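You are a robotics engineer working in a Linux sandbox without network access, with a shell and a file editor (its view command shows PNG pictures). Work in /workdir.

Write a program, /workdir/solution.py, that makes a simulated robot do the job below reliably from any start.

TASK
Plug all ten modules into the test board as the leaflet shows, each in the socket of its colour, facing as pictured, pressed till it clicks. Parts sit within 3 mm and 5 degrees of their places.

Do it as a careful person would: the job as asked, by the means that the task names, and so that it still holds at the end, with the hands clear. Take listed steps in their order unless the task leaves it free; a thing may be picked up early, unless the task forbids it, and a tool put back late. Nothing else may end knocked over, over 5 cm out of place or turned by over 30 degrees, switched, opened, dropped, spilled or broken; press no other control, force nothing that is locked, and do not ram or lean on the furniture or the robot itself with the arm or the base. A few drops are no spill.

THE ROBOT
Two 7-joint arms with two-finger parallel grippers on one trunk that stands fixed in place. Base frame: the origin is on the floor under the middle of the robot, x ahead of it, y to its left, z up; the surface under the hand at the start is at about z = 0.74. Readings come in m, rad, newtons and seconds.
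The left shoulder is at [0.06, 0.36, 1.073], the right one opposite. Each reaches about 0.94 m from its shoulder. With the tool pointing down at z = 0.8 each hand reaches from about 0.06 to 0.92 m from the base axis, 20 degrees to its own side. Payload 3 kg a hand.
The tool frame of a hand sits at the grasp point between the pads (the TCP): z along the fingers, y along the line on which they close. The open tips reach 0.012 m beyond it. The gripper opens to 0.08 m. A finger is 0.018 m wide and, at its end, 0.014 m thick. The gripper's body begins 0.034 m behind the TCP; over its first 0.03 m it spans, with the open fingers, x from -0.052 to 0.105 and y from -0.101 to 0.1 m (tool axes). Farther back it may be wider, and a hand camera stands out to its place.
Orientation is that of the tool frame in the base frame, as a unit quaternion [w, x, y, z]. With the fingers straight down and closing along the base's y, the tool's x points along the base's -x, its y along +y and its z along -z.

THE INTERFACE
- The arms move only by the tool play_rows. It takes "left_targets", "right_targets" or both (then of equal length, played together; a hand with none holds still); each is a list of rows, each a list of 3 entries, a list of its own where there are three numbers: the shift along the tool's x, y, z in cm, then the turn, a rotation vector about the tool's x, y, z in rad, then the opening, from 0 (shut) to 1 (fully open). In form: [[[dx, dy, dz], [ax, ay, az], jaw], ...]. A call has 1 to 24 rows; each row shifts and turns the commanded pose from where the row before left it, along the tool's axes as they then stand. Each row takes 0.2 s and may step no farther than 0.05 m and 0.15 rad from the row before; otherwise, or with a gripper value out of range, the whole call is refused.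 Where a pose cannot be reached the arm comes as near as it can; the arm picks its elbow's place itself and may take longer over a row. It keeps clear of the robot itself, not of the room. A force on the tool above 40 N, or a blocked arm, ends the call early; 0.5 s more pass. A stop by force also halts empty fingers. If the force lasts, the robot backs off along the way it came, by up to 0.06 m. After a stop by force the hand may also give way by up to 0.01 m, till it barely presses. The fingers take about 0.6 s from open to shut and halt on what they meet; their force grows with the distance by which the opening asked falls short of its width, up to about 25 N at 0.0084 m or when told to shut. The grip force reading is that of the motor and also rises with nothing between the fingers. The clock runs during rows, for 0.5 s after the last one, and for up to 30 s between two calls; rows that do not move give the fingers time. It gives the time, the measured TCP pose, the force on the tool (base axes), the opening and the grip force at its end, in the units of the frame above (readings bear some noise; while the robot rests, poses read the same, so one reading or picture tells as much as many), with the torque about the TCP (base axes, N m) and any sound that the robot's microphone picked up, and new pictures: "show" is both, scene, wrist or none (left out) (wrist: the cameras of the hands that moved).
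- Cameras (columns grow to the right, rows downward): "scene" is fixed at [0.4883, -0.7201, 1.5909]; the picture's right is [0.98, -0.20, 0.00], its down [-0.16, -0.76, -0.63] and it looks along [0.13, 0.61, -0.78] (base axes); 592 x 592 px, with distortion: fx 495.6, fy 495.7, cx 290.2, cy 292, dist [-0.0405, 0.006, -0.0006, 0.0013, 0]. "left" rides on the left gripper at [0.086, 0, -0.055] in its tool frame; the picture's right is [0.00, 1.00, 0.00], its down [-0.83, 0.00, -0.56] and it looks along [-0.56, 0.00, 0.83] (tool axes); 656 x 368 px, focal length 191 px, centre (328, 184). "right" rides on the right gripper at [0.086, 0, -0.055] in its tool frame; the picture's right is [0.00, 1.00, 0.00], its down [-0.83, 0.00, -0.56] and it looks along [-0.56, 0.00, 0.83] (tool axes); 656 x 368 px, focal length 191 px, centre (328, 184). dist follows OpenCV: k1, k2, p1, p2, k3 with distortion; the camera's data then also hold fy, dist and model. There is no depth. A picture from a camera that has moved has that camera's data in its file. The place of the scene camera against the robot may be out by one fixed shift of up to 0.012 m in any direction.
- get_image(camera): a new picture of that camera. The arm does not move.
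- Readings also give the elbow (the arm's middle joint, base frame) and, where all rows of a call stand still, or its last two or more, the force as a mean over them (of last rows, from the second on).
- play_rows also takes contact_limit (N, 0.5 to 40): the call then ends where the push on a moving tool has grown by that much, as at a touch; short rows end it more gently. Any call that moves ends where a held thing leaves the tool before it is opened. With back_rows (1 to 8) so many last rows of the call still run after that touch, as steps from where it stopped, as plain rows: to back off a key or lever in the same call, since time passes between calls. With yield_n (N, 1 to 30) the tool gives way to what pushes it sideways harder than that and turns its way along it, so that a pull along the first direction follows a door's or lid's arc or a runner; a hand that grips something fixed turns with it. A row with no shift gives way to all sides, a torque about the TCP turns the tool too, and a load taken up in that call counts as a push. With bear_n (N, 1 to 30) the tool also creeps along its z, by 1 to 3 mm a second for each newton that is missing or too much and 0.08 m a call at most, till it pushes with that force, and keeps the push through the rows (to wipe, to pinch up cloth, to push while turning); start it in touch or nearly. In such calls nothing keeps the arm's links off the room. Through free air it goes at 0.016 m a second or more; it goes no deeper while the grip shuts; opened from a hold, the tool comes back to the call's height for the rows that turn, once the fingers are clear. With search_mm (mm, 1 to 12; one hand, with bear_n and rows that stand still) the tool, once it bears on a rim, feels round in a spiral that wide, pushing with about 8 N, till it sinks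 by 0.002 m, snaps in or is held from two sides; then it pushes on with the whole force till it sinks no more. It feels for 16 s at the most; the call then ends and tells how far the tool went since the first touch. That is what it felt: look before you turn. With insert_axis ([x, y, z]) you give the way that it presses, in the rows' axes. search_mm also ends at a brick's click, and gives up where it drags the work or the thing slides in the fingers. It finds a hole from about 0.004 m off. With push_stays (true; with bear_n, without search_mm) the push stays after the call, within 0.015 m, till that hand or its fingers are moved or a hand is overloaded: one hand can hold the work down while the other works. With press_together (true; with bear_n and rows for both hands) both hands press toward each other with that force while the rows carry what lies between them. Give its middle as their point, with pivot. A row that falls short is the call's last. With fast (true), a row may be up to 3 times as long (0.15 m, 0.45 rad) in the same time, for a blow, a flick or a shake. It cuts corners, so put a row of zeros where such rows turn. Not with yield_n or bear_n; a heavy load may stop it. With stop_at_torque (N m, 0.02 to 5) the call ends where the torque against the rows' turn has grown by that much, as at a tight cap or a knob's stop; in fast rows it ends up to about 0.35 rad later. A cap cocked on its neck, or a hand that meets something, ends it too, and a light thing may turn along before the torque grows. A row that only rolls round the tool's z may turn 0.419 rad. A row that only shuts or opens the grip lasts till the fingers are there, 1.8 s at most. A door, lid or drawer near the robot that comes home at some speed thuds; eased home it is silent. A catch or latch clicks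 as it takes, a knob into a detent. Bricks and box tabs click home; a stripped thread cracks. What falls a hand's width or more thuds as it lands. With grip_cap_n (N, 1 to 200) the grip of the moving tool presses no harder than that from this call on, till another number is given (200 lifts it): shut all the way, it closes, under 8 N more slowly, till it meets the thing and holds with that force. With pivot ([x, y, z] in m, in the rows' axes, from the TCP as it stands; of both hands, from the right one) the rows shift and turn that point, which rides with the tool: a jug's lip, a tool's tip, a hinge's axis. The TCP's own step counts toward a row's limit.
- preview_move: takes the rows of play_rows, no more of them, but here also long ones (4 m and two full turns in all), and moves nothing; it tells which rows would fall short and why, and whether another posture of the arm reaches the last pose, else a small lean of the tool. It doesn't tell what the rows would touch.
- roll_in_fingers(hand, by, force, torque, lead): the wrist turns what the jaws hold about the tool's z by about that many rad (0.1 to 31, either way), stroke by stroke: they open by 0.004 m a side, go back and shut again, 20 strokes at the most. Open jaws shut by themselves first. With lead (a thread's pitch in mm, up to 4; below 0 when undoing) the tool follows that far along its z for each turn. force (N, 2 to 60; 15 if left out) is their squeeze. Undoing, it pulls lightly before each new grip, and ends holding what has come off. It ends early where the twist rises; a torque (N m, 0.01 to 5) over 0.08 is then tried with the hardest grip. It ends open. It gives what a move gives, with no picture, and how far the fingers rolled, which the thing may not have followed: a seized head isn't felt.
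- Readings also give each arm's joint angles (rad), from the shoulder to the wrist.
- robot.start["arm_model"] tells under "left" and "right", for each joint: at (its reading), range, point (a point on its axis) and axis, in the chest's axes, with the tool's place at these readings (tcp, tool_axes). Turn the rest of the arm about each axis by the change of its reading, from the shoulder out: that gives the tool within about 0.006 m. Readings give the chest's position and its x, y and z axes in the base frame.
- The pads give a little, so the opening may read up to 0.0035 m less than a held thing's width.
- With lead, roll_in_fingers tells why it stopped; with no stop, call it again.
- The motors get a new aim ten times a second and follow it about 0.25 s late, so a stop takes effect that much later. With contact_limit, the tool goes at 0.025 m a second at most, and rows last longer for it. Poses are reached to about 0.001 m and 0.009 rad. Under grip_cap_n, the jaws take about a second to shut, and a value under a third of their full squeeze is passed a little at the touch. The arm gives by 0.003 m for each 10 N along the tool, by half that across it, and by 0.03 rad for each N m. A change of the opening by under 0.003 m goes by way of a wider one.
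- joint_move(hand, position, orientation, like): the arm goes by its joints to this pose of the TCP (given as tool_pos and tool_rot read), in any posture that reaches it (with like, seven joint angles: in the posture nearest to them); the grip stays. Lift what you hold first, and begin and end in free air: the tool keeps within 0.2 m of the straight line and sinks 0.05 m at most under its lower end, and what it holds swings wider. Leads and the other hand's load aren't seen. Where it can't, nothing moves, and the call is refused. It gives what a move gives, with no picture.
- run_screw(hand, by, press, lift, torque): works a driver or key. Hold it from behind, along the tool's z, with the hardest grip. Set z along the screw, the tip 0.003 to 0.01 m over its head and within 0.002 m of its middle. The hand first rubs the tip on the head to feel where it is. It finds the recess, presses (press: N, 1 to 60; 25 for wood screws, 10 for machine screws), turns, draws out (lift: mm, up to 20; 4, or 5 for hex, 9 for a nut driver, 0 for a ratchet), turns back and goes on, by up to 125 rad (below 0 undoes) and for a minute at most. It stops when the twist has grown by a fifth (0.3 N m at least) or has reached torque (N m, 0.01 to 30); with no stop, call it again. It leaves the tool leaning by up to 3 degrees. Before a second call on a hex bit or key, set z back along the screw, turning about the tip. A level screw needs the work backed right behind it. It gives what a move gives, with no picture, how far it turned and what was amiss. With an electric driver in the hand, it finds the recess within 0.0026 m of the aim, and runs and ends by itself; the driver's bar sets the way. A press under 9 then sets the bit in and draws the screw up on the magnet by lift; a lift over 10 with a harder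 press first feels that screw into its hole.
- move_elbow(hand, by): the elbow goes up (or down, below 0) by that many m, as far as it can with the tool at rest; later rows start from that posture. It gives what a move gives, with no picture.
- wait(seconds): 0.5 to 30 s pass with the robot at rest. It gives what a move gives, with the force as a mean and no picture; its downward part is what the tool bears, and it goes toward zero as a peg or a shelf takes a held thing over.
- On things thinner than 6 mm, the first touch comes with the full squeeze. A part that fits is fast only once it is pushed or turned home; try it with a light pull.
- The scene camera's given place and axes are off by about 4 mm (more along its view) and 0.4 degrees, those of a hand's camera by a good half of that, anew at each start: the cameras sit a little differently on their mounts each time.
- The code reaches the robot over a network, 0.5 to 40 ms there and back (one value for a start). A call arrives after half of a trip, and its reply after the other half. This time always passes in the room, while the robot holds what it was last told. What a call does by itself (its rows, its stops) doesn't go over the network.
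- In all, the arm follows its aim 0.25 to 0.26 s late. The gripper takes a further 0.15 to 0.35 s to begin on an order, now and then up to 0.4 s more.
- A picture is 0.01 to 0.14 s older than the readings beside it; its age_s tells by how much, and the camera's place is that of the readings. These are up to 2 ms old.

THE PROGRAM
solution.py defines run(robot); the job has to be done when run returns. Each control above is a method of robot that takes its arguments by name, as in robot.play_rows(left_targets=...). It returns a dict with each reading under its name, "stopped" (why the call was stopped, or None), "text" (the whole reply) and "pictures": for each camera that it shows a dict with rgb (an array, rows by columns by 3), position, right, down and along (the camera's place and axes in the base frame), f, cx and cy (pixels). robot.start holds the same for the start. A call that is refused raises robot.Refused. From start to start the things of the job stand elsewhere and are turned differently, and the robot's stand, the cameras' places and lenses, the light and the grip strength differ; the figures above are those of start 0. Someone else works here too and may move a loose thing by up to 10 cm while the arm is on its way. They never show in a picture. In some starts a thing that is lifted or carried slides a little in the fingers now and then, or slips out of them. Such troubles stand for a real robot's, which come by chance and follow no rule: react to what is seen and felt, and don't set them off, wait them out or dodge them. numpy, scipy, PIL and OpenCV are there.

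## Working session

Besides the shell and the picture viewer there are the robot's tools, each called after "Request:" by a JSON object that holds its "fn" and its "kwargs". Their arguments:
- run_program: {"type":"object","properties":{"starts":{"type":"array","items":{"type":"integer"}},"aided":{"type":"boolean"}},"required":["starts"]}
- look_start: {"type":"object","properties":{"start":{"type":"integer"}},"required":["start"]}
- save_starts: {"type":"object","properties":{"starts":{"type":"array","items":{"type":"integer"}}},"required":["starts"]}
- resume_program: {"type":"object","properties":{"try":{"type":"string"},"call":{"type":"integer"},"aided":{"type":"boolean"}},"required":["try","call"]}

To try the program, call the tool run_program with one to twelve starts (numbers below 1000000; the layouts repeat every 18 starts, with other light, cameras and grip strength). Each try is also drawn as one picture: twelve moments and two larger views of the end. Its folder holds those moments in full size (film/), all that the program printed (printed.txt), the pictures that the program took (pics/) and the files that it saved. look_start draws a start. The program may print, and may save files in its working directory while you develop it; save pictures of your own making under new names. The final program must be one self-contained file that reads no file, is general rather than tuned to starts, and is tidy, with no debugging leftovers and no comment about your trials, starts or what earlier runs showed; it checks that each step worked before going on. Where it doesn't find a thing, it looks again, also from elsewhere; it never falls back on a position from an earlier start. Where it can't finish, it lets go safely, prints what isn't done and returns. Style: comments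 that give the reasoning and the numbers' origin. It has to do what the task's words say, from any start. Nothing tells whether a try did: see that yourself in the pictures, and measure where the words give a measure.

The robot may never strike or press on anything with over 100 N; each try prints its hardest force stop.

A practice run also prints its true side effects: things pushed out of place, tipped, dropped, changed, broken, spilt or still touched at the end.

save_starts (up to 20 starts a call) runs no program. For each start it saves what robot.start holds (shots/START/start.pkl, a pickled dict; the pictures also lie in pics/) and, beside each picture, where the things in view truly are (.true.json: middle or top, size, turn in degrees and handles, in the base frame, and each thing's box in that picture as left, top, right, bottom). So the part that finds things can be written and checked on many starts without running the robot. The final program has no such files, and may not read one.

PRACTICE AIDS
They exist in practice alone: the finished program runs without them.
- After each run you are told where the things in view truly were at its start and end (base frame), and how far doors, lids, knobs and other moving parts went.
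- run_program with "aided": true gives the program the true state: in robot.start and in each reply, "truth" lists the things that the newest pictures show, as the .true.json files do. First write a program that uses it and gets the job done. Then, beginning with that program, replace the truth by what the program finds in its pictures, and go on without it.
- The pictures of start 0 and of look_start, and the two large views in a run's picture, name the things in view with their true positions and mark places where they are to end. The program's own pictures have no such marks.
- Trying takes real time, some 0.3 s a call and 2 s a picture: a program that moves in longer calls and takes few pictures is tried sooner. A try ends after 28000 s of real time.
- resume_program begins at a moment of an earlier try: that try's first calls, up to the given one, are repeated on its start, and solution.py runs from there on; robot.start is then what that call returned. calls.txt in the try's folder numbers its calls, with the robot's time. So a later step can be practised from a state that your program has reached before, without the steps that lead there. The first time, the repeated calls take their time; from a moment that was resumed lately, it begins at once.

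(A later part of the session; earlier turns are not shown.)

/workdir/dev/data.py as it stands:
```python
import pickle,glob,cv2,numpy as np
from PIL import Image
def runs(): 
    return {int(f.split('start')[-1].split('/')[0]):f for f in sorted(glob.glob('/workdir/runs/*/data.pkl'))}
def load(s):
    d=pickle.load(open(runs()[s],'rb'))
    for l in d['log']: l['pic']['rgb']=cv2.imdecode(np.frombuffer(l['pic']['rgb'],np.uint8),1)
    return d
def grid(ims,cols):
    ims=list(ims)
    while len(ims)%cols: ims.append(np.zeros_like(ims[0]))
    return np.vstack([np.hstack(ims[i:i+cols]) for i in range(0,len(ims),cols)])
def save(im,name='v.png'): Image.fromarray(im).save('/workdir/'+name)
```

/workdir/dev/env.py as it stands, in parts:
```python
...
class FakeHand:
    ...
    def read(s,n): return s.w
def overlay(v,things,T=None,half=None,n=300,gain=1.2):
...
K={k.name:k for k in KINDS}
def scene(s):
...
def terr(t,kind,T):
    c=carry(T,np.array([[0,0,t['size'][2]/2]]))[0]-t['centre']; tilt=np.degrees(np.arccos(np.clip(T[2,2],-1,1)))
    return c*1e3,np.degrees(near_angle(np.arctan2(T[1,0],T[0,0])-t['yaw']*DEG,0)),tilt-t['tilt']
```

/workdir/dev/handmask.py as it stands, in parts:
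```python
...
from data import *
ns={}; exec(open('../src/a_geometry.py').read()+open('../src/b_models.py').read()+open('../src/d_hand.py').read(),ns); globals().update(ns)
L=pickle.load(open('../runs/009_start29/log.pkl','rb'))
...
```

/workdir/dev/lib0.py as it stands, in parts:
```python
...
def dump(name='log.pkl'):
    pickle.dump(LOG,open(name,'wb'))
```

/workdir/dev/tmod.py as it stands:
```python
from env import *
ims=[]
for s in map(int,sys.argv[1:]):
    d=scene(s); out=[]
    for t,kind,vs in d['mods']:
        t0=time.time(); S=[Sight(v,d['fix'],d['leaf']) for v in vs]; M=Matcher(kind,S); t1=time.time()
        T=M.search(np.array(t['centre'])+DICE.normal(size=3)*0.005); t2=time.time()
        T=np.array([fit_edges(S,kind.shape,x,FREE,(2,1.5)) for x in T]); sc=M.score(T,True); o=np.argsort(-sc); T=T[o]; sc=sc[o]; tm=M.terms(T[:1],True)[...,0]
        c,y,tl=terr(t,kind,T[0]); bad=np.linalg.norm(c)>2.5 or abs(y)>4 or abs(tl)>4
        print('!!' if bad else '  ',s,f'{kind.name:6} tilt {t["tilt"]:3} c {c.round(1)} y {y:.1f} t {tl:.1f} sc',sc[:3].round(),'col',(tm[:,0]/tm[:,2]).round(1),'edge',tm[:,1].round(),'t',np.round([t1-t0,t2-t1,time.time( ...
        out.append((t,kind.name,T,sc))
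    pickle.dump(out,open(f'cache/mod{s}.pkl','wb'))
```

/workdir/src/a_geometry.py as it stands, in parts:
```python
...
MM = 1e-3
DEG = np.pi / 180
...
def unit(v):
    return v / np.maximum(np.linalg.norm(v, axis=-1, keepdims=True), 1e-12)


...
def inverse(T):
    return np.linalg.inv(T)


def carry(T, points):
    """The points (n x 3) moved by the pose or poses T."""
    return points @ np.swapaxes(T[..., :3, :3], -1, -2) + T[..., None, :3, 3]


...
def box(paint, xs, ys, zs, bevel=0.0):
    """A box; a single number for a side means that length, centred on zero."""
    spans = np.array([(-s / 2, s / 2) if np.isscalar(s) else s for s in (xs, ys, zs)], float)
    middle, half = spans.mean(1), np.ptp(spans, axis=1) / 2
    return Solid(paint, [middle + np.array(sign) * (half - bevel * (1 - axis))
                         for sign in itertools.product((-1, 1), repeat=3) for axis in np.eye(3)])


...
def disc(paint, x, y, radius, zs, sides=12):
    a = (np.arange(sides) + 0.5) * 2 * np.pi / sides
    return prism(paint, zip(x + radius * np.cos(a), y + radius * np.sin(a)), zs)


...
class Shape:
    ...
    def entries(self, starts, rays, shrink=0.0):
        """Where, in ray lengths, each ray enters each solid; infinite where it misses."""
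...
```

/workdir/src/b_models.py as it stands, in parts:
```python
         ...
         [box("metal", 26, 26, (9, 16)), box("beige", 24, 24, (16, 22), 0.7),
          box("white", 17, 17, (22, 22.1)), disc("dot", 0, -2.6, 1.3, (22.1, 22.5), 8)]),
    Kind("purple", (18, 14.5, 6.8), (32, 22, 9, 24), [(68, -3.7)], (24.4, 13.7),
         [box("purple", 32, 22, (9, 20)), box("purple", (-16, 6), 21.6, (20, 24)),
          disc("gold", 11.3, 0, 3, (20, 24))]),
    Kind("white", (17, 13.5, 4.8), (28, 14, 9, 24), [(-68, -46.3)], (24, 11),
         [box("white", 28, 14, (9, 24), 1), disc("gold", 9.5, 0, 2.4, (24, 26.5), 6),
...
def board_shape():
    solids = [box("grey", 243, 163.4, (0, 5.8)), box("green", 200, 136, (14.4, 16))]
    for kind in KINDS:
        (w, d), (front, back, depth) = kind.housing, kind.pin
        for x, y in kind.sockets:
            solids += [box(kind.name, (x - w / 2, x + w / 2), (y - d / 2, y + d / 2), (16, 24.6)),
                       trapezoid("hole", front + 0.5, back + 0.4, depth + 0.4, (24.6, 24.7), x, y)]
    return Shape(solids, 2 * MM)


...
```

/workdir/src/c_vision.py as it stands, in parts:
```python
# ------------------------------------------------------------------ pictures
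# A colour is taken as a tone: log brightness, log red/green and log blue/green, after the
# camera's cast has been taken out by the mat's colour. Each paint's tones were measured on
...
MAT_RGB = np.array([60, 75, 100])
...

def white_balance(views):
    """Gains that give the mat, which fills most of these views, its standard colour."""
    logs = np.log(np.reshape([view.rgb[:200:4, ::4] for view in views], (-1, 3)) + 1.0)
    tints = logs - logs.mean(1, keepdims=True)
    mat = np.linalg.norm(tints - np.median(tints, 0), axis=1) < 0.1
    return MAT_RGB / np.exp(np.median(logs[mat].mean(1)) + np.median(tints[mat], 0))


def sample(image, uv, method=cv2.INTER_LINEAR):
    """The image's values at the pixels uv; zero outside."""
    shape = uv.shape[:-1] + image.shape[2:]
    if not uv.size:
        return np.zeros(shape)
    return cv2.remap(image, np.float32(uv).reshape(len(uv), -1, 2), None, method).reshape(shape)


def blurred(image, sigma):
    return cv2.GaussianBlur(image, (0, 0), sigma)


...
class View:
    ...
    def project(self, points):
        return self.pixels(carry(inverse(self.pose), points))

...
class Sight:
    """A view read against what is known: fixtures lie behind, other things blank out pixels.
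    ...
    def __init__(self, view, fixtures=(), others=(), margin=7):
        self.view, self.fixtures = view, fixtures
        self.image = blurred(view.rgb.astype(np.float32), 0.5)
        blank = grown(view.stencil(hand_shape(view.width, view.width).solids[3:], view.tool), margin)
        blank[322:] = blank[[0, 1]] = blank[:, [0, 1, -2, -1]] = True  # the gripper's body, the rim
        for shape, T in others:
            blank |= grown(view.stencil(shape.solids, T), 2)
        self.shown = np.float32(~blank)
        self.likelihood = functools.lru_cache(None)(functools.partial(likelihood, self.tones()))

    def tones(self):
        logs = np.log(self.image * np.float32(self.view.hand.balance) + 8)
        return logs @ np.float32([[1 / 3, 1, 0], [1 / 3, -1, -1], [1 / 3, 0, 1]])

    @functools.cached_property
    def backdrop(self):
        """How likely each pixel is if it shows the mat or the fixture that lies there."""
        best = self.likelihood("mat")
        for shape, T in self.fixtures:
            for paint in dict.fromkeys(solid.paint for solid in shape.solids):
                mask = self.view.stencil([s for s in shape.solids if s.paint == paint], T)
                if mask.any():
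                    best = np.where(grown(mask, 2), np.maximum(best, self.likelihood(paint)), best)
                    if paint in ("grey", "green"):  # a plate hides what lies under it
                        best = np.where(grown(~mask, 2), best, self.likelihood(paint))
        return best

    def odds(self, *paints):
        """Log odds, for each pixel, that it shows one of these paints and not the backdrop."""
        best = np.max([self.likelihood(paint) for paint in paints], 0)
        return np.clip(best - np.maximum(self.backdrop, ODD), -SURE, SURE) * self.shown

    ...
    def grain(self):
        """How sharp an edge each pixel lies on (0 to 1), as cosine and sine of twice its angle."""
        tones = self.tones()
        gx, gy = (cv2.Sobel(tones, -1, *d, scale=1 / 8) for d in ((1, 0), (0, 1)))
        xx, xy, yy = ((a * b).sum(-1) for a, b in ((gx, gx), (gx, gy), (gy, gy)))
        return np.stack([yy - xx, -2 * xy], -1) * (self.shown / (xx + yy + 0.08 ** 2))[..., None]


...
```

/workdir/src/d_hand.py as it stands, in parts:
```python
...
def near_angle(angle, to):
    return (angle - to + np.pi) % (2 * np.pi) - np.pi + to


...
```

View /workdir/v.png

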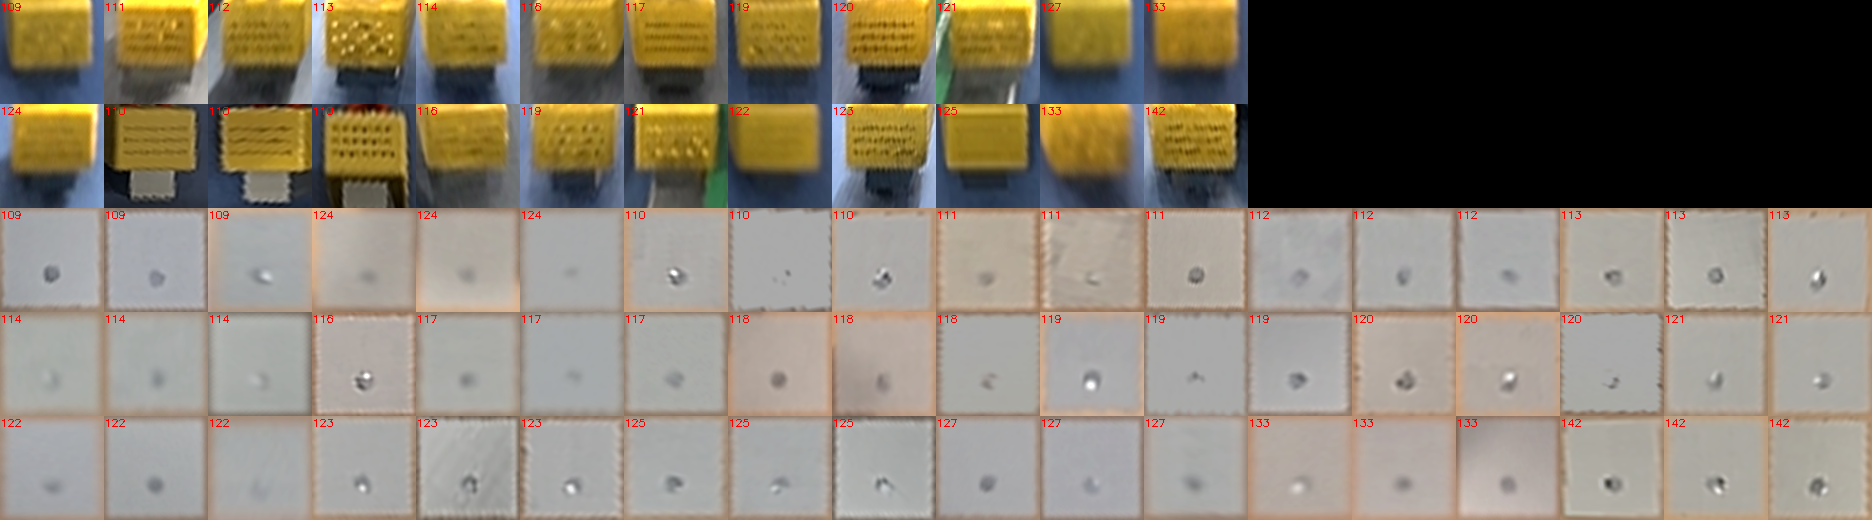

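```bash
cd /workdir/dev; python3 - <<'E'
s=open('../src/c_vision.py').read()
s=s.replace('''        self.likelihood = functools.lru_cache(None)(functools.partial(likelihood, self.tones()))

    def tones(self):
        logs = np.log(self.image * np.float32(self.view.hand.balance) + 8)
        return logs @ np.float32([[1 / 3, 1, 0], [1 / 3, -1, -1], [1 / 3, 0, 1]])
''','''        self.likelihood = functools.lru_cache(None)(functools.partial(likelihood, self.tones))

    @functools.cached_property
    def tones(self):
        # Mat, holders and board are about equally bright, so a wide median tells the light.
        image = self.image * np.float32(self.view.hand.balance)
        light = cv2.medianBlur(np.uint8(np.clip(image[::4, ::4].mean(2), 30, 200)), 27)
        light = cv2.resize(blurred(np.float32(light), 3), image.shape[1::-1])
        logs = np.log(image * (float(MAT_RGB.mean()) / light[..., None]) + 8)
        return logs @ np.float32([[1 / 3, 1, 0], [1 / 3, -1, -1], [1 / 3, 0, 1]])
''').replace('''        tones = self.tones()
        gx, gy = (cv2.Sobel(tones,''','''        gx, gy = (cv2.Sobel(self.tones,''')
open('../src/c_vision.py','w').write(s)
E
cat > tones.py <<'E'
from env import *
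import collections
TR=pickle.load(open('cache/true.pkl','rb')); D=collections.defaultdict(list); rng=np.random.default_rng(0)
def labels(v,shape,T,uv):
    C=inverse(T)@v.pose; rays=np.c_[(uv-v.centre)/v.focal,np.ones(len(uv))]@C[:3,:3].T
    e=shape.entries(C[None,:3,3],rays); return np.where(np.isfinite(e.min(1)),e.argmin(1),-1)
def take(S,shape,T,n,tag,w=1):
    v=S.view
    if (carry(inverse(v.pose)@T,shape.corners)[:,2]<0.01).any(): return
    uv=v.project(carry(T,shape.corners)); lo=np.clip(uv.min(0),3,[652,320]); hi=np.clip(uv.max(0),3,[652,320])
    if (hi-lo).min()<5: return
    uv=rng.integers(lo,hi,(n,2)); L=[labels(v,shape,T,uv+d) for d in ((0,0),(.7,0),(-.7,0),(0,.7),(0,-.7))]
    P=np.array([x.paint for x in shape.solids]+['none']); L=[P[l] for l in L]; ok=np.all([l==L[0] for l in L],0)&(L[0]!='none')&(S.shown[uv[:,1],uv[:,0]]>0)
    for p in set(L[0][ok]):
        i=ok&(L[0]==p); D[str(p),tag].append(S.tones[uv[i,1],uv[i,0]])
for s in runs():
    d=scene(s); R=pickle.load(open(f'cache/mod{s}.pkl','rb')); mods=[(K[r[1]].shape,r[2][0]) for r in R]
    for (t,kind,vs),T in zip(d['mods'],TR[s]):
        for v in vs:
            if T is not None: take(Sight(v),kind.shape,T,2000 if t['tilt']>60 else 600,'')
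        S=Sight(vs[0],(),mods+d['leaf'])
        take(S,*d['fix'][0],1500,'board'); take(S,*d['fix'][1],700,'holder'); take(S,*d['fix'][2],700,'holder')
        S=Sight(vs[-1],(),mods+d['leaf']+d['fix']); v=S.view
        uv=rng.integers((0,0),(656,320),(500,2)); C=v.pose; rays=np.c_[(uv-v.centre)/v.focal,np.ones(len(uv))]@C[:3,:3].T
        G=C[:3,3]+rays*((0.74-C[2,3])/rays[:,2:]); ok=(rays[:,2]<0)&(np.linalg.norm(G-t['centre'],axis=1)<0.15)&(S.shown[uv[:,1],uv[:,0]]>0)
        D['mat',''].append(S.tones[uv[ok,1],uv[ok,0]])
pickle.dump({k:np.vstack(v) for k,v in D.items()},open('cache/tones.pkl','wb'))
E
python3 tones.py; cat > em.py <<'E'
import pickle,numpy as np
D=pickle.load(open('cache/tones.pkl','rb')); rng=np.random.default_rng(0)
def axes(m):
    e=m[1:]+[-0.02,0.025]; a,b=e/np.linalg.norm(e); return np.array([[1,0,0],[0,a,b],[0,b,-a]])
def lik(f,m,s):
    o=(f-m)@axes(m).T/s; d=(o*o).sum(1); return -4*np.log1p(d/5)-np.log(s.prod()),d
def em(f,K):
    o=np.argsort(f[:,0]); M=[np.median(f[i],0) for i in np.array_split(o,K)]; S=[np.array([.3,.1,.05])]*K; W=np.ones(K)/K
    for it in range(40):
        L,Dd=map(np.array,zip(*[lik(f,m,s) for m,s in zip(M,S)])); L=L+np.log(W)[:,None]; tot=np.logaddexp.reduce(L,0); R=np.exp(L-tot); U=R*8/(5+Dd); W=R.mean(1)
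        M=[u@f/u.sum() for u in U]; S=[np.maximum(np.sqrt(u@((f-m)@axes(m).T)**2/r.sum()),[.1,.015,.012]) for u,r,m in zip(U,R,M)]
    return tot.mean(),[(round(w.item(),2),*m.round(2).tolist(),*s.round(3).tolist()) for w,m,s in zip(W,M,S)]
for k in sorted(D):
    f=D[k].astype(float); f=f[rng.permutation(len(f))[:8000]]
    a,b=em(f,1),em(f,2); print(k,len(D[k]),round(a[0],1),a[1][0][1:],'|',round(b[0]-a[0],2),b[1] if b[0]-a[0]>0.25 else '')
E
python3 em.py
```

```text
('beige', '') 9335 6.5 (4.87, 0.19, -0.19, 0.224, 0.047, 0.016) | 0.25 [(0.35, 4.71, 0.16, -0.13, 0.309, 0.047, 0.016), (0.65, 4.92, 0.2, -0.21, 0.166, 0.03, 0.012)]
('beige', 'board') 950 4.5 (4.42, 0.19, -0.29, 0.476, 0.05, 0.047) | 0.47 [(0.41, 3.88, 0.13, -0.31, 0.276, 0.054, 0.065), (0.59, 4.71, 0.21, -0.28, 0.354, 0.044, 0.018)]
('black', '') 66898 4.4 (3.59, -0.04, 0.1, 0.398, 0.107, 0.029) | 0.39 [(0.52, 3.32, -0.09, 0.18, 0.363, 0.124, 0.042), (0.48, 3.8, -0.01, 0.04, 0.316, 0.035, 0.016)]
('black', 'board') 798 3.3 (3.67, -0.09, -0.03, 0.443, 0.101, 0.066) | 0.65 [(0.6, 3.41, -0.17, -0.07, 0.379, 0.15, 0.075), (0.4, 3.99, -0.02, 0.0, 0.333, 0.017, 0.033)]
('blue', '') 41460 2.3 (3.87, -0.58, 0.69, 0.492, 0.239, 0.094) | 0.67 [(0.65, 3.53, -0.68, 0.81, 0.281, 0.187, 0.121), (0.35, 4.48, -0.43, 0.51, 0.223, 0.104, 0.035)]
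('blue', 'board') 4347 3.5 (4.22, -0.42, 0.45, 0.412, 0.101, 0.068) | 0.37 [(0.7, 4.0, -0.46, 0.46, 0.283, 0.086, 0.077), (0.3, 4.76, -0.33, 0.42, 0.177, 0.094, 0.026)]
('dot', '') 53 8.0 (5.06, 0.0, -0.01, 0.183, 0.019, 0.012) | 0.59 [(0.09, 4.37, -0.07, 0.07, 0.1, 0.015, 0.012), (0.91, 5.07, 0.0, -0.01, 0.166, 0.015, 0.012)]
('gold', '') 949 2.6 (4.73, 0.13, -0.36, 0.365, 0.134, 0.09) | 1.16 [(0.21, 3.78, 0.44, 0.11, 0.293, 0.224, 0.252), (0.79, 4.79, 0.12, -0.39, 0.296, 0.111, 0.026)]
('green', 'board') 52482 4.2 (4.42, -0.46, -0.27, 0.16, 0.184, 0.034) | 0.34 [(0.17, 4.13, -0.67, -0.31, 0.299, 0.348, 0.151), (0.83, 4.44, -0.45, -0.27, 0.133, 0.166, 0.019)]
('grey', 'board') 38915 5.1 (4.48, -0.06, 0.01, 0.278, 0.036, 0.052) | 0.61 [(0.46, 4.16, -0.11, 0.01, 0.238, 0.048, 0.09), (0.54, 4.63, -0.03, 0.02, 0.186, 0.015, 0.022)]
('grey', 'holder') 63752 8.8 (4.5, -0.03, 0.04, 0.113, 0.015, 0.012) | 0.28 [(0.08, 3.86, -0.07, 0.1, 0.248, 0.07, 0.015), (0.92, 4.5, -0.03, 0.04, 0.1, 0.015, 0.012)]
('hole', 'board') 2064 -0.1 (3.58, -0.35, 0.15, 0.471, 0.55, 0.558) | 0.33 [(0.48, 3.55, -0.71, 0.38, 0.393, 0.16, 0.447), (0.52, 3.65, 0.09, -0.27, 0.533, 0.712, 0.333)]
('hole', 'holder') 966 5.9 (3.25, -0.05, 0.06, 0.403, 0.029, 0.029) | 0.2 
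('mat', '') 30756 8.0 (4.44, -0.18, 0.25, 0.1, 0.045, 0.013) | 0.27 [(0.69, 4.43, -0.2, 0.26, 0.1, 0.023, 0.012), (0.31, 4.46, -0.14, 0.21, 0.1, 0.048, 0.012)]
('metal', '') 7679 4.8 (4.55, -0.06, 0.1, 0.427, 0.115, 0.019) | 1.02 [(0.7, 4.27, -0.1, 0.15, 0.215, 0.109, 0.022), (0.3, 5.15, -0.0, 0.01, 0.114, 0.015, 0.012)]
('pin', '') 11239 3.5 (4.67, 0.01, -0.06, 0.452, 0.069, 0.06) | 1.45 [(0.42, 3.88, -0.07, 0.07, 0.386, 0.139, 0.113), (0.58, 4.89, 0.02, -0.09, 0.226, 0.024, 0.012)]
('pocket', 'holder') 4203 7.7 (4.04, -0.04, 0.04, 0.369, 0.015, 0.012) | 0.18 
('purple', '') 25018 2.7 (4.24, 0.49, 0.87, 0.364, 0.219, 0.087) | 0.68 [(0.41, 3.72, 0.46, 1.06, 0.235, 0.259, 0.138), (0.59, 4.44, 0.49, 0.8, 0.204, 0.143, 0.028)]
('purple', 'board') 1026 3.7 (4.31, 0.35, 0.62, 0.434, 0.138, 0.038) | 0.43 [(0.25, 3.92, 0.15, 0.43, 0.456, 0.152, 0.079), (0.75, 4.38, 0.38, 0.66, 0.399, 0.095, 0.019)]
('red', '') 3366 2.3 (3.98, 1.02, -0.25, 0.334, 0.12, 0.251) | 0.43 [(0.44, 3.72, 0.95, -0.57, 0.347, 0.178, 0.288), (0.56, 4.12, 1.06, -0.12, 0.262, 0.082, 0.07)]
('teal', '') 24092 3.1 (4.3, -1.03, -0.01, 0.329, 0.232, 0.054) | 1.05 [(0.31, 3.67, -1.13, 0.12, 0.206, 0.273, 0.085), (0.69, 4.43, -1.03, -0.03, 0.198, 0.203, 0.012)]
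('teal', 'board') 1482 4.4 (4.22, -0.81, -0.07, 0.427, 0.135, 0.022) | 0.44 [(0.66, 3.94, -0.86, -0.08, 0.292, 0.123, 0.024), (0.34, 4.72, -0.72, -0.05, 0.135, 0.109, 0.012)]
('white', '') 31444 7.5 (5.09, 0.01, -0.03, 0.252, 0.015, 0.024) | 0.15 
('white', 'board') 868 6.2 (4.82, -0.01, -0.06, 0.435, 0.031, 0.015) | 0.65 [(0.43, 4.27, -0.05, -0.09, 0.329, 0.032, 0.016), (0.57, 5.09, 0.01, -0.05, 0.275, 0.015, 0.012)]
('yellow', '') 15674 4.1 (4.42, 0.21, -0.98, 0.288, 0.221, 0.032) | 0.31 [(0.74, 4.39, 0.21, -1.07, 0.285, 0.152, 0.022), (0.26, 4.57, 0.19, -0.63, 0.236, 0.157, 0.027)]
('yellow', 'board') 1225 3.6 (4.45, 0.19, -1.1, 0.462, 0.223, 0.031) | 0.45 [(0.65, 4.15, 0.18, -1.18, 0.346, 0.223, 0.029), (0.35, 4.94, 0.19, -0.97, 0.122, 0.167, 0.016)]
```

```bash
cd /workdir/dev; python3 - <<'E'
s=open('../src/c_vision.py').read()
a=s.index('# A colour is taken'); b=s.index('def white_balance')
s=s[:a]+'''# A colour is taken as a tone: log brightness, log red/green and log blue/green, after the light
# and the camera's cast have been taken out by the mat's colour. Most paints have two looks, lit
# and shaded. Each was measured on pictures of the parts: its share, its middle tone, and its
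# spread in brightness, in saturation and in hue.

MAT_RGB = np.array([60, 75, 100])
PAINTS = {
    "mat": [(.9, 4.44, -.18, .25, .13, .055, .018), (.1, 4.0, -.17, .23, .35, .07, .025)],
    "grey": [(.9, 4.5, -.03, .04, .13, .02, .015), (.1, 4.0, -.05, .07, .3, .05, .018)],
    "steel": [(.5, 4.65, -.03, .02, .25, .02, .025), (.5, 4.15, -.11, .01, .28, .05, .09)],
    "green": [(.8, 4.44, -.45, -.27, .17, .18, .025), (.2, 4.1, -.67, -.31, .33, .35, .15)],
    "pocket": [(1, 4.05, -.04, .04, .4, .025, .015)],
    "hole": [(.5, 3.25, -.05, .06, .42, .04, .035), (.5, 3.5, -.3, .1, .5, .55, .55)],
    "pin": [(.4, 4.9, .02, -.08, .28, .03, .018), (.6, 3.85, -.08, .09, .42, .15, .09)],
    "black": [(.5, 3.8, -.01, .04, .34, .04, .02), (.5, 3.3, -.09, .17, .38, .13, .05)],
    "white": [(.9, 5.1, .01, -.03, .27, .02, .026), (.1, 4.4, -.03, -.02, .33, .05, .05)],
    "blue": [(.4, 4.45, -.42, .5, .28, .12, .04), (.6, 3.6, -.64, .75, .32, .23, .12)],
    "teal": [(.7, 4.43, -.98, -.03, .27, .24, .02), (.3, 3.7, -1.1, .08, .26, .29, .1)],
    "metal": [(.3, 5.15, 0, .01, .18, .02, .015), (.7, 4.27, -.1, .15, .26, .11, .026)],
    "beige": [(.6, 4.9, .2, -.21, .2, .04, .016), (.4, 4.55, .16, -.17, .4, .08, .04)],
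    "purple": [(.6, 4.44, .47, .77, .27, .17, .035), (.4, 3.75, .44, 1, .28, .3, .14)],
    "gold": [(1, 4.75, .12, -.39, .36, .14, .05)],
    "yellow": [(1, 4.42, .21, -.98, .33, .25, .04)],
    "red": [(1, 4.0, 1.02, -.25, .36, .14, .25)],
}
SURE = 3.0  # no pixel counts for more than this, as log odds
ODD = -1.0  # log likelihood of a colour that belongs to nothing known


def likelihood(tones, paint):
    """Log likelihood of the tones under a paint; heavy-tailed, for print and highlights."""
    looks = []
    for share, *numbers in PAINTS[paint]:
        middle, spreads = np.float32(numbers).reshape(2, 3)
        a, b = unit(middle[1:] + [-0.02, 0.025])  # greys take their tint from the mat
        off = (tones - middle) @ np.float32([[1, 0, 0], [0, a, b], [0, b, -a]] / spreads)
        looks.append(np.log(share / spreads.prod()) - 4 * np.log1p(np.einsum("...i,...i", off, off) / 5))
    return np.max(looks, 0)


'''+s[b:]
s=s.replace('if paint in ("grey", "green"):','if paint in ("grey", "steel", "green"):')
open('../src/c_vision.py','w').write(s)
s=open('../src/b_models.py').read()
s=s.replace('solids = [box("grey", 243','solids = [box("steel", 243').replace('disc("dot", 0, -2.6, 1.3, (22.1, 22.5), 8)','disc("metal", 0, -2.6, 1.3, (22.1, 22.5), 8)')
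s=s.replace('box("purple", (-16, 6), 21.6, (20, 24)),\n          disc("gold", 11.3, 0, 3, (20, 24))]),','disc("gold", 11.3, 0, 3, (20, 24))]\n         + [box("purple", (-16, 6), (y - 0.9, y + 0.9), (20, 24)) for y in np.linspace(-9.9, 9.9, 6)]),')
open('../src/b_models.py','w').write(s)
s=open('env.py').read()
s=s.replace("return c*1e3,np.degrees(near_angle(np.arctan2(T[1,0],T[0,0])-t['yaw']*DEG,0)),","return c*1e3,np.degrees(near_angle(np.arctan2(T[1,0],T[0,0])-t['yaw']*DEG,0))*(abs(T[2,0])<0.9),")
open('env.py','w').write(s)
E
cat > purp.py <<'E'
from env import *
TR=pickle.load(open('cache/true.pkl','rb')); acc=[];n=0
for s in runs():
    d=scene(s)
    for (t,kind,vs),T in zip(d['mods'],TR[s]):
        if T is None or kind.name!='purple': continue
        a,b=np.meshgrid(np.arange(-20,20,.1),np.arange(15,-15,-.1))
        for v in vs:
            e=unit((inverse(T)@v.pose)[:3,3]-kind.middle)
            if e[2]>0.6: im=sample(v.rgb,v.project(carry(T,np.stack([a,b,a*0+24],-1)*MM)),cv2.INTER_CUBIC).astype(float); acc.append(im/im[100:200,100:200].mean())
im=np.mean(acc,0); p=im[:,80:220].mean((1,2)); print([round(15-0.1*i,1) for i in range(1,299) if p[i]>p[i-1] and p[i]>p[i+1]],[round(15-0.1*i,1) for i in range(1,299) if p[i]<p[i-1] and p[i]<p[i+1]])
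E
python3 purp.py
```

```text
[13.6, 10.0, 6.7, 3.3, 0.0, -3.3, -6.7, -10.1, -14.6] [14.0, 12.2, 8.4, 5.0, 1.7, -1.7, -5.0, -8.4, -12.3]
```

```bash
cd /workdir/dev; sed -i 's/(y - 0.9, y + 0.9), (20, 24)) for y in np.linspace(-9.9, 9.9, 6)/(y - 0.8, y + 0.8), (20, 24)) for y in np.linspace(-10, 10, 7)/' ../src/b_models.py
(python3 tfix.py 108 109 110 111 112 113 114 116 117 118 119 > /tmp/fa.txt; python3 tmod.py 108 109 110 111 112 113 114 116 117 118 119 > /tmp/a.txt) &  (python3 tfix.py 120 121 122 123 124 125 126 127 133 142 > /tmp/fb.txt; python3 tmod.py 120 121 122 123 124 125 126 127 133 142 > /tmp/b.txt); wait; cat /tmp/fa.txt /tmp/fb.txt | cut -c1-160; cat /tmp/a.txt /tmp/b.txt > /tmp/all.txt;  grep '!!' /tmp/all.txt | grep -v beige| cut -c1-140; echo; grep -E 'black|purple' /tmp/all.txt | cut -c1-110
```

```text
108 B  -0.7   0.2   -0.0 L  -2.1   4.3   -0.1 H  -0.7  -0.1   -0.0 |  -1.1  -0.2    0.1 sup [0.66, 0.67, 0.59, 0.62] mat [-0.46 -0.63] [0.39 0.7 ] [-0.6  0.4  1
109 B   0.6  -0.3    0.0 L   0.8   3.3    0.2 H   0.6  -1.0    0.0 |   0.8  -0.9 -180.0 sup [0.58, 0.67, 0.53, 0.54] mat [-0.45 -0.7 ] [0.39 0.61] [-0.1 -0.6 -0
110 B  -0.3   0.4   -0.0 L  -0.4   0.8   -0.2 H  -0.4   0.0   -0.4 |  -1.0   0.1   -0.2 sup [0.65, 0.49, 0.6, 0.6] mat [-0.46 -0.7 ] [0.44 0.69] [-0.5  0.2  0.7
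111 B  -0.6   0.7    0.0 L  -0.6   0.6   -0.0 H  -0.8   0.4    0.3 |  -1.1   0.4  180.0 sup [0.63, 0.46, 0.55, 0.6] mat [-0.46 -0.7 ] [0.44 0.7 ] [ 0.   0.6 -0.
112 B  -0.7   0.1    0.0 L  -0.8   4.3   -0.2 H  -0.8  -0.1    0.0 |   0.2   0.1  179.9 sup [0.57, 0.62, 0.53, 0.53] mat [-0.45 -0.69] [0.34 0.69] [-0.6  0.1  0
113 B   0.3  -0.2   -0.0 L  -0.4   0.3   -0.4 H   0.2  -0.8   -0.0 |  -0.0  -0.2   -0.0 sup [0.62, 0.44, 0.55, 0.6] mat [-0.46 -0.7 ] [0.44 0.66] [-0.  -0.8 -0.
114 B  -0.3   0.4   -0.0 L  -1.4  -0.2   -0.3 H  -0.6  -0.3    0.2 |   0.2   0.1    0.4 sup [0.52, 0.44, 0.48, 0.52] mat [-0.46 -0.69] [0.44 0.66] [-0.3  0.5  0
116 B   0.3   0.5   -0.0 L   0.7   0.8    0.2 H   0.2  -0.5   -0.1 |   0.3  -0.3  179.9 sup [0.62, 0.49, 0.59, 0.58] mat [-0.45 -0.7 ] [0.44 0.66] [ 0.   0.5 -0
117 B   0.3  -0.1   -0.0 L  -0.1   2.8    0.8 H  -0.2  -0.4   -0.4 |   0.1  -0.4   -0.0 sup [0.53, 0.57, 0.53, 0.52] mat [-0.45 -0.7 ] [0.39 0.66] [-0.2 -0.5  0
118 B   0.7  -0.2   -0.0 L   2.0   3.3   -0.0 H   1.0  -0.6    0.3 |   0.8  -1.2  179.5 sup [0.62, 0.65, 0.59, 0.59] mat [-0.45 -0.68] [0.39 0.7 ] [ 0.2 -0.6 -0
119 B  -0.4  -0.4   -0.0 L  -0.3  -0.9    0.5 H  -0.7  -1.4    0.4 |  -1.0  -0.7    0.0 sup [0.59, 0.47, 0.53, 0.61] mat [-0.45 -0.69] [0.44 0.61] [-0.6 -0.3  0
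120 B   0.7  -0.4   -0.0 L   0.7   3.7    0.5 H   0.6  -0.5   -0.1 |   0.7  -0.4    0.3 sup [0.65, 0.59, 0.62, 0.59] mat [-0.46 -0.68] [0.44 0.7 ] [-0.  -0.6 -0
121 B  -0.1  -0.2   -0.0 L  -0.8   3.2   -0.0 H  -0.5  -1.1   -0.0 |  -0.5  -0.6   -0.0 sup [0.63, 0.68, 0.59, 0.61] mat [-0.46 -0.63] [0.39 0.7 ] [-0.7 -0.1  0
122 B   0.7   0.0   -0.0 L  -0.7   4.1   -0.1 H   0.3  -0.1    0.1 |   1.0   0.7 -179.9 sup [0.46, 0.55, 0.42, 0.43] mat [-0.45 -0.69] [0.39 0.69] [ 0.2 -0.7  0
123 B   0.4   0.7    0.0 L   1.0   0.9    0.5 H  -0.1  -0.0    0.2 |   1.0   0.2  179.9 sup [0.64, 0.44, 0.6, 0.63] mat [-0.45 -0.63] [0.44 0.7 ] [0.6 0.1 0.3] 
124 B   0.1   0.9   -0.0 L  -0.3   4.7   -0.5 H   0.3   0.4    0.5 |  -0.3   0.3   -0.4 sup [0.55, 0.59, 0.49, 0.55] mat [-0.46 -0.7 ] [0.44 0.7 ] [0.2 0.8 0.1]
125 B  -0.2   0.0   -0.0 L   0.3  -0.2    0.4 H   0.2  -0.3    0.1 |  -0.4  -0.1    0.1 sup [0.61, 0.46, 0.59, 0.57] mat [-0.45 -0.7 ] [0.44 0.66] [-0.6 -0.1 -0
126 B   0.3  -0.1    0.0 L  -0.7   2.4    0.3 H   0.4  -0.4    0.0 |   0.0  -0.5    0.0 sup [0.6, 0.56, 0.58, 0.58] mat [-0.45 -0.63] [0.39 0.69] [ 0.  -0.5  0.
127 B   1.1   0.2   -0.0 L   1.2   3.1   -0.0 H   1.4  -0.6   -0.0 |   1.1  -0.1   -0.1 sup [0.47, 0.63, 0.47, 0.47] mat [-0.45 -0.7 ] [0.39 0.61] [ 0.6 -0.4 -0
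133 B   0.4  -0.1   -0.0 L  -0.6   2.7   -0.1 H   0.5  -0.3   -0.5 |   0.1  -0.5   -0.0 sup [0.45, 0.48, 0.45, 0.47] mat [-0.46 -0.63] [0.44 0.7 ] [-0.1 -0.6 -0
142 B  -0.3  -0.0   -0.0 L  -0.9   2.1   -0.0 H  -0.0  -0.5    0.5 |  -0.6  -0.8  179.7 sup [0.63, 0.51, 0.58, 0.57] mat [-0.45 -0.69] [0.44 0.7 ] [-0.8  0.1  0
!! 123 yellow tilt   0 c [ 0.4 -0.8 -0.6] y -179.7 t 0.2 sc [1466. 1466.  620.] col [2.3 2.4 2.5] edge [458. 496. 464.] t [0.2 0.4 0.1]
!! 124 yellow tilt   0 c [ 0.   0.4 -0.4] y 179.5 t 0.2 sc [1414. 1410.  682.] col [2.4 2.4 2.3] edge [455. 446. 425.] t [0.4 0.4 0.1]
!! 133 purple tilt   0 c [-1.5  0.1 -0.6] y -0.2 t 5.5 sc [2972. 2299. 2297.] col [2.2 2.4 2.6] edge [1186.  927. 1023.] t [0.4 0.3 0.1]
!! 142 black  tilt   0 c [ 2.2  2.1 -9. ] y 93.6 t 156.9 sc [727. 661. 649.] col [0.5 1.9 1.9] edge [180. 174. 106.] t [0.5 0.4 0.1]
!! 142 yellow tilt   0 c [-0.7  1.  -0.6] y -179.4 t 0.3 sc [1425. 1416.  675.] col [2.4 2.5 2.4] edge [451. 454. 444.] t [0.4 0.5 0.1]

   108 purple tilt   0 c [ 0.2  1.1 -0.1] y -0.1 t 0.5 sc [3391. 2747. 2742.] col [2.2 2.6 2.4] edge [1549. 14
   108 black  tilt   0 c [-0.   1.1  0.1] y 1.0 t 0.3 sc [1536. 1421. 1390.] col [2.4 2.3 2.4] edge [587. 726.
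   109 purple tilt   0 c [-0.8 -0.2 -0.2] y 0.1 t 0.5 sc [3299. 2296. 2185.] col [2.3 2.  2.1] edge [1383. 160
   109 black  tilt   0 c [-1.1  0.1  0. ] y 0.5 t 0.2 sc [1485. 1410. 1299.] col [2.  2.  2.4] edge [605. 615.
   110 purple tilt   4 c [0.  0.6 0.3] y 0.1 t -0.5 sc [3311. 2267. 2222.] col [1.5 2.4 2.6] edge [1534. 1601.
   110 black  tilt   0 c [0.4 0.2 0. ] y -0.3 t 0.3 sc [1507. 1396. 1312.] col [2.2 2.3 2.3] edge [588. 763. 5
   111 purple tilt  48 c [ 1.1  0.2 -0.6] y -0.3 t -0.1 sc [3027. 2391. 1975.] col [2.5 2.3 2.6] edge [ 926. 1
   111 black  tilt  94 c [ 1.   0.3 -0.2] y -0.0 t -1.3 sc [1459. 1403. 1400.] col [2.5 1.9 2.6] edge [448. 37
   112 purple tilt   0 c [0.1 0.7 0.1] y 0.4 t 0.4 sc [3233. 2173. 2120.] col [2.3 2.1 2.6] edge [1444. 1560. 
   112 black  tilt   0 c [-0.9  0.7 -0. ] y -0.1 t 0.4 sc [1454. 1329. 1296.] col [2.3 2.3 2.2] edge [533. 486
   113 purple tilt   0 c [-0.5 -0.2 -0.2] y 0.2 t 0.4 sc [3441. 3199. 2671.] col [2.4 2.5 2.6] edge [1458. 137
   113 black  tilt   0 c [-0.6  0.3 -0.1] y 0.4 t 0.4 sc [1577. 1412. 1377.] col [2.3 2.2 2.2] edge [632. 733.
   114 purple tilt   0 c [-0.8  0.5 -0.7] y 0.8 t 3.6 sc [3247. 2464. 2350.] col [2.6 2.4 2.6] edge [1233. 131
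   114 black  tilt   0 c [ 0.6  0.8 -0.3] y 1.7 t 0.2 sc [1385. 1295. 1268.] col [2.1 2.2 2.2] edge [520. 597.
   116 purple tilt   0 c [0.6 0.2 0.2] y 0.6 t 1.1 sc [3253. 2323. 2300.] col [2.2 2.2 2.2] edge [1377. 1412. 
   116 black  tilt   0 c [0.5 0.4 0.1] y 0.2 t 0.2 sc [1350. 1165. 1163.] col [1.9 1.6 2.4] edge [509. 669. 60
   117 purple tilt   0 c [-0.1 -0.   0.4] y -0.2 t 0.4 sc [3447. 2602. 2521.] col [2.4 2.4] edge [1578. 1476.]
   117 black  tilt  94 c [-0.4  0.2 -0.4] y -0.0 t 1.2 sc [1464. 1460. 1295.] col [2.7 2.5 1.7] edge [392. 361
   118 purple tilt   0 c [-0.5 -0.8 -0.4] y 0.7 t 3.3 sc [3283. 2464. 2449.] col [2.5 2.4 2.7] edge [1307. 142
   118 black  tilt  91 c [-0.2 -0.7 -0.1] y 0.0 t 0.8 sc [1542. 1510. 1451.] col [2.8 1.7 2.6] edge [391. 467.
   119 purple tilt   0 c [-0.9  0.4  0. ] y 1.7 t 2.3 sc [3424. 2582. 2391.] col [2.4 2.3 2.3] edge [1264. 149
   119 black  tilt   0 c [-0.7  0.3  0. ] y -0.0 t 0.5 sc [1219. 1134. 1039.] col [1.3 2.1 1.6] edge [540. 583
   120 purple tilt  34 c [-0.4 -0.4 -0.1] y -0.6 t 0.5 sc [2784. 2057. 1991.] col [2.  2.5 2.4] edge [1555.  8
   120 black  tilt   0 c [-0.2 -0.4  0.1] y -1.1 t 0.2 sc [1431. 1260. 1237.] col [2.2 1.9 1.9] edge [673. 579
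   121 purple tilt   0 c [-0.4 -0.5 -1. ] y -2.1 t 2.3 sc [3125. 2704. 2365.] col [2.4 2.3 2. ] edge [1607. 10
   121 black  tilt 105 c [-0.7  0.2 -0.1] y 0.2 t 1.0 sc [1571. 1274. 1247.] col [2.6 2.2 2.5] edge [449. 533.
   122 purple tilt   0 c [-0.3 -0.6 -0.1] y 0.6 t 0.7 sc [3362. 2544. 2510.] col [2.5 2.6 2.6] edge [1273. 101
   122 black  tilt   0 c [-0.9 -0.9 -0.1] y -0.9 t 0.5 sc [1211. 1090. 1066.] col [1.8 1.3 2. ] edge [513. 593
   123 purple tilt   0 c [ 0.5 -0.8 -0.2] y 0.2 t 0.5 sc [3543. 2537. 2505.] col [2.6 2.6 2.4] edge [1617. 139
   123 black  tilt   0 c [ 0.5 -0.2 -0.1] y 0.7 t 0.3 sc [864. 755. 701.] col [0.9 0.2 0.5] edge [561. 650. 74
   124 purple tilt 180 c [0.9 0.5 0.4] y 0.5 t -1.2 sc [2805. 2503. 2310.] col [2.1 2.4 2.4] edge [780. 909. 9
   124 black  tilt   0 c [ 0.9 -0.4 -0. ] y -1.1 t 0.0 sc [1402. 1374. 1236.] col [2.5 1.9 1.9] edge [559. 526
   125 purple tilt   0 c [-0.4  0.3  0.2] y -0.5 t 0.6 sc [3329. 2751. 2164.] col [2.  2.1 2.4] edge [1523. 17
   125 black  tilt   0 c [-0.8  0.8  0.3] y 0.6 t 0.1 sc [1383. 1299. 1235.] col [2.2 1.3 2.2] edge [563. 783.
   126 purple tilt   0 c [-0.5 -0.  -0.2] y -0.1 t 0.2 sc [3507. 2583. 2547.] col [2.5 2.6 2.4] edge [1371. 14
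   126 black  tilt   0 c [-0.5  0.1  0.2] y 0.5 t 0.3 sc [1431. 1323. 1318.] col [2.2 2.1 2.1] edge [579. 704.
   127 purple tilt   0 c [-0.8 -0.  -1.2] y 0.4 t 0.4 sc [3377. 2448. 2361.] col [2.3 2.4 2.4] edge [1335. 147
   127 black  tilt   0 c [-0.6 -0.6  0. ] y 0.7 t 0.1 sc [1371. 1305. 1225.] col [1.8 1.8 2.2] edge [552. 598.
!! 133 purple tilt   0 c [-1.5  0.1 -0.6] y -0.2 t 5.5 sc [2972. 2299. 2297.] col [2.2 2.4 2.6] edge [1186.  9
   133 black  tilt   0 c [-0.4 -0.3  0. ] y -0.3 t 0.7 sc [1300. 1250. 1175.] col [2.  2.  2.1] edge [570. 505
   142 purple tilt 180 c [0.  1.2 0.9] y -0.4 t -1.0 sc [2805. 2500. 2142.] col [2.4 2.4 2.3] edge [852. 840. 
!! 142 black  tilt   0 c [ 2.2  2.1 -9. ] y 93.6 t 156.9 sc [727. 661. 649.] col [0.5 1.9 1.9] edge [180. 174.
```

```bash
cd /workdir/dev; cat > showodds.py <<'E'
from env import *
ims=[]
for a in sys.argv[1:]:
    s,n=a.split(':'); d=scene(int(s)); R=pickle.load(open(f'cache/mod{s}.pkl','rb'))
    for (t,kind,vs),(t2,nm,T,sc) in zip(d['mods'],R):
        if nm==n:
            ims+=[overlay(v,[(kind.shape,T[0])],half=50,n=250) for v in vs[:3]]
            for v in vs[:3]:
                o=Sight(v,d['fix'],d['leaf']).odds(*kind.paints); v.rgb=np.repeat(np.uint8(((o+3)/6)**1.4*200)[...,None],3,2); ims.append(overlay(v,[(kind.shape,T[0])],half=50,n=250))
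save(grid(ims,6))
E
python3 showodds.py 142:black 123:black 133:purple 116:beige
```

```text
(no output)
```

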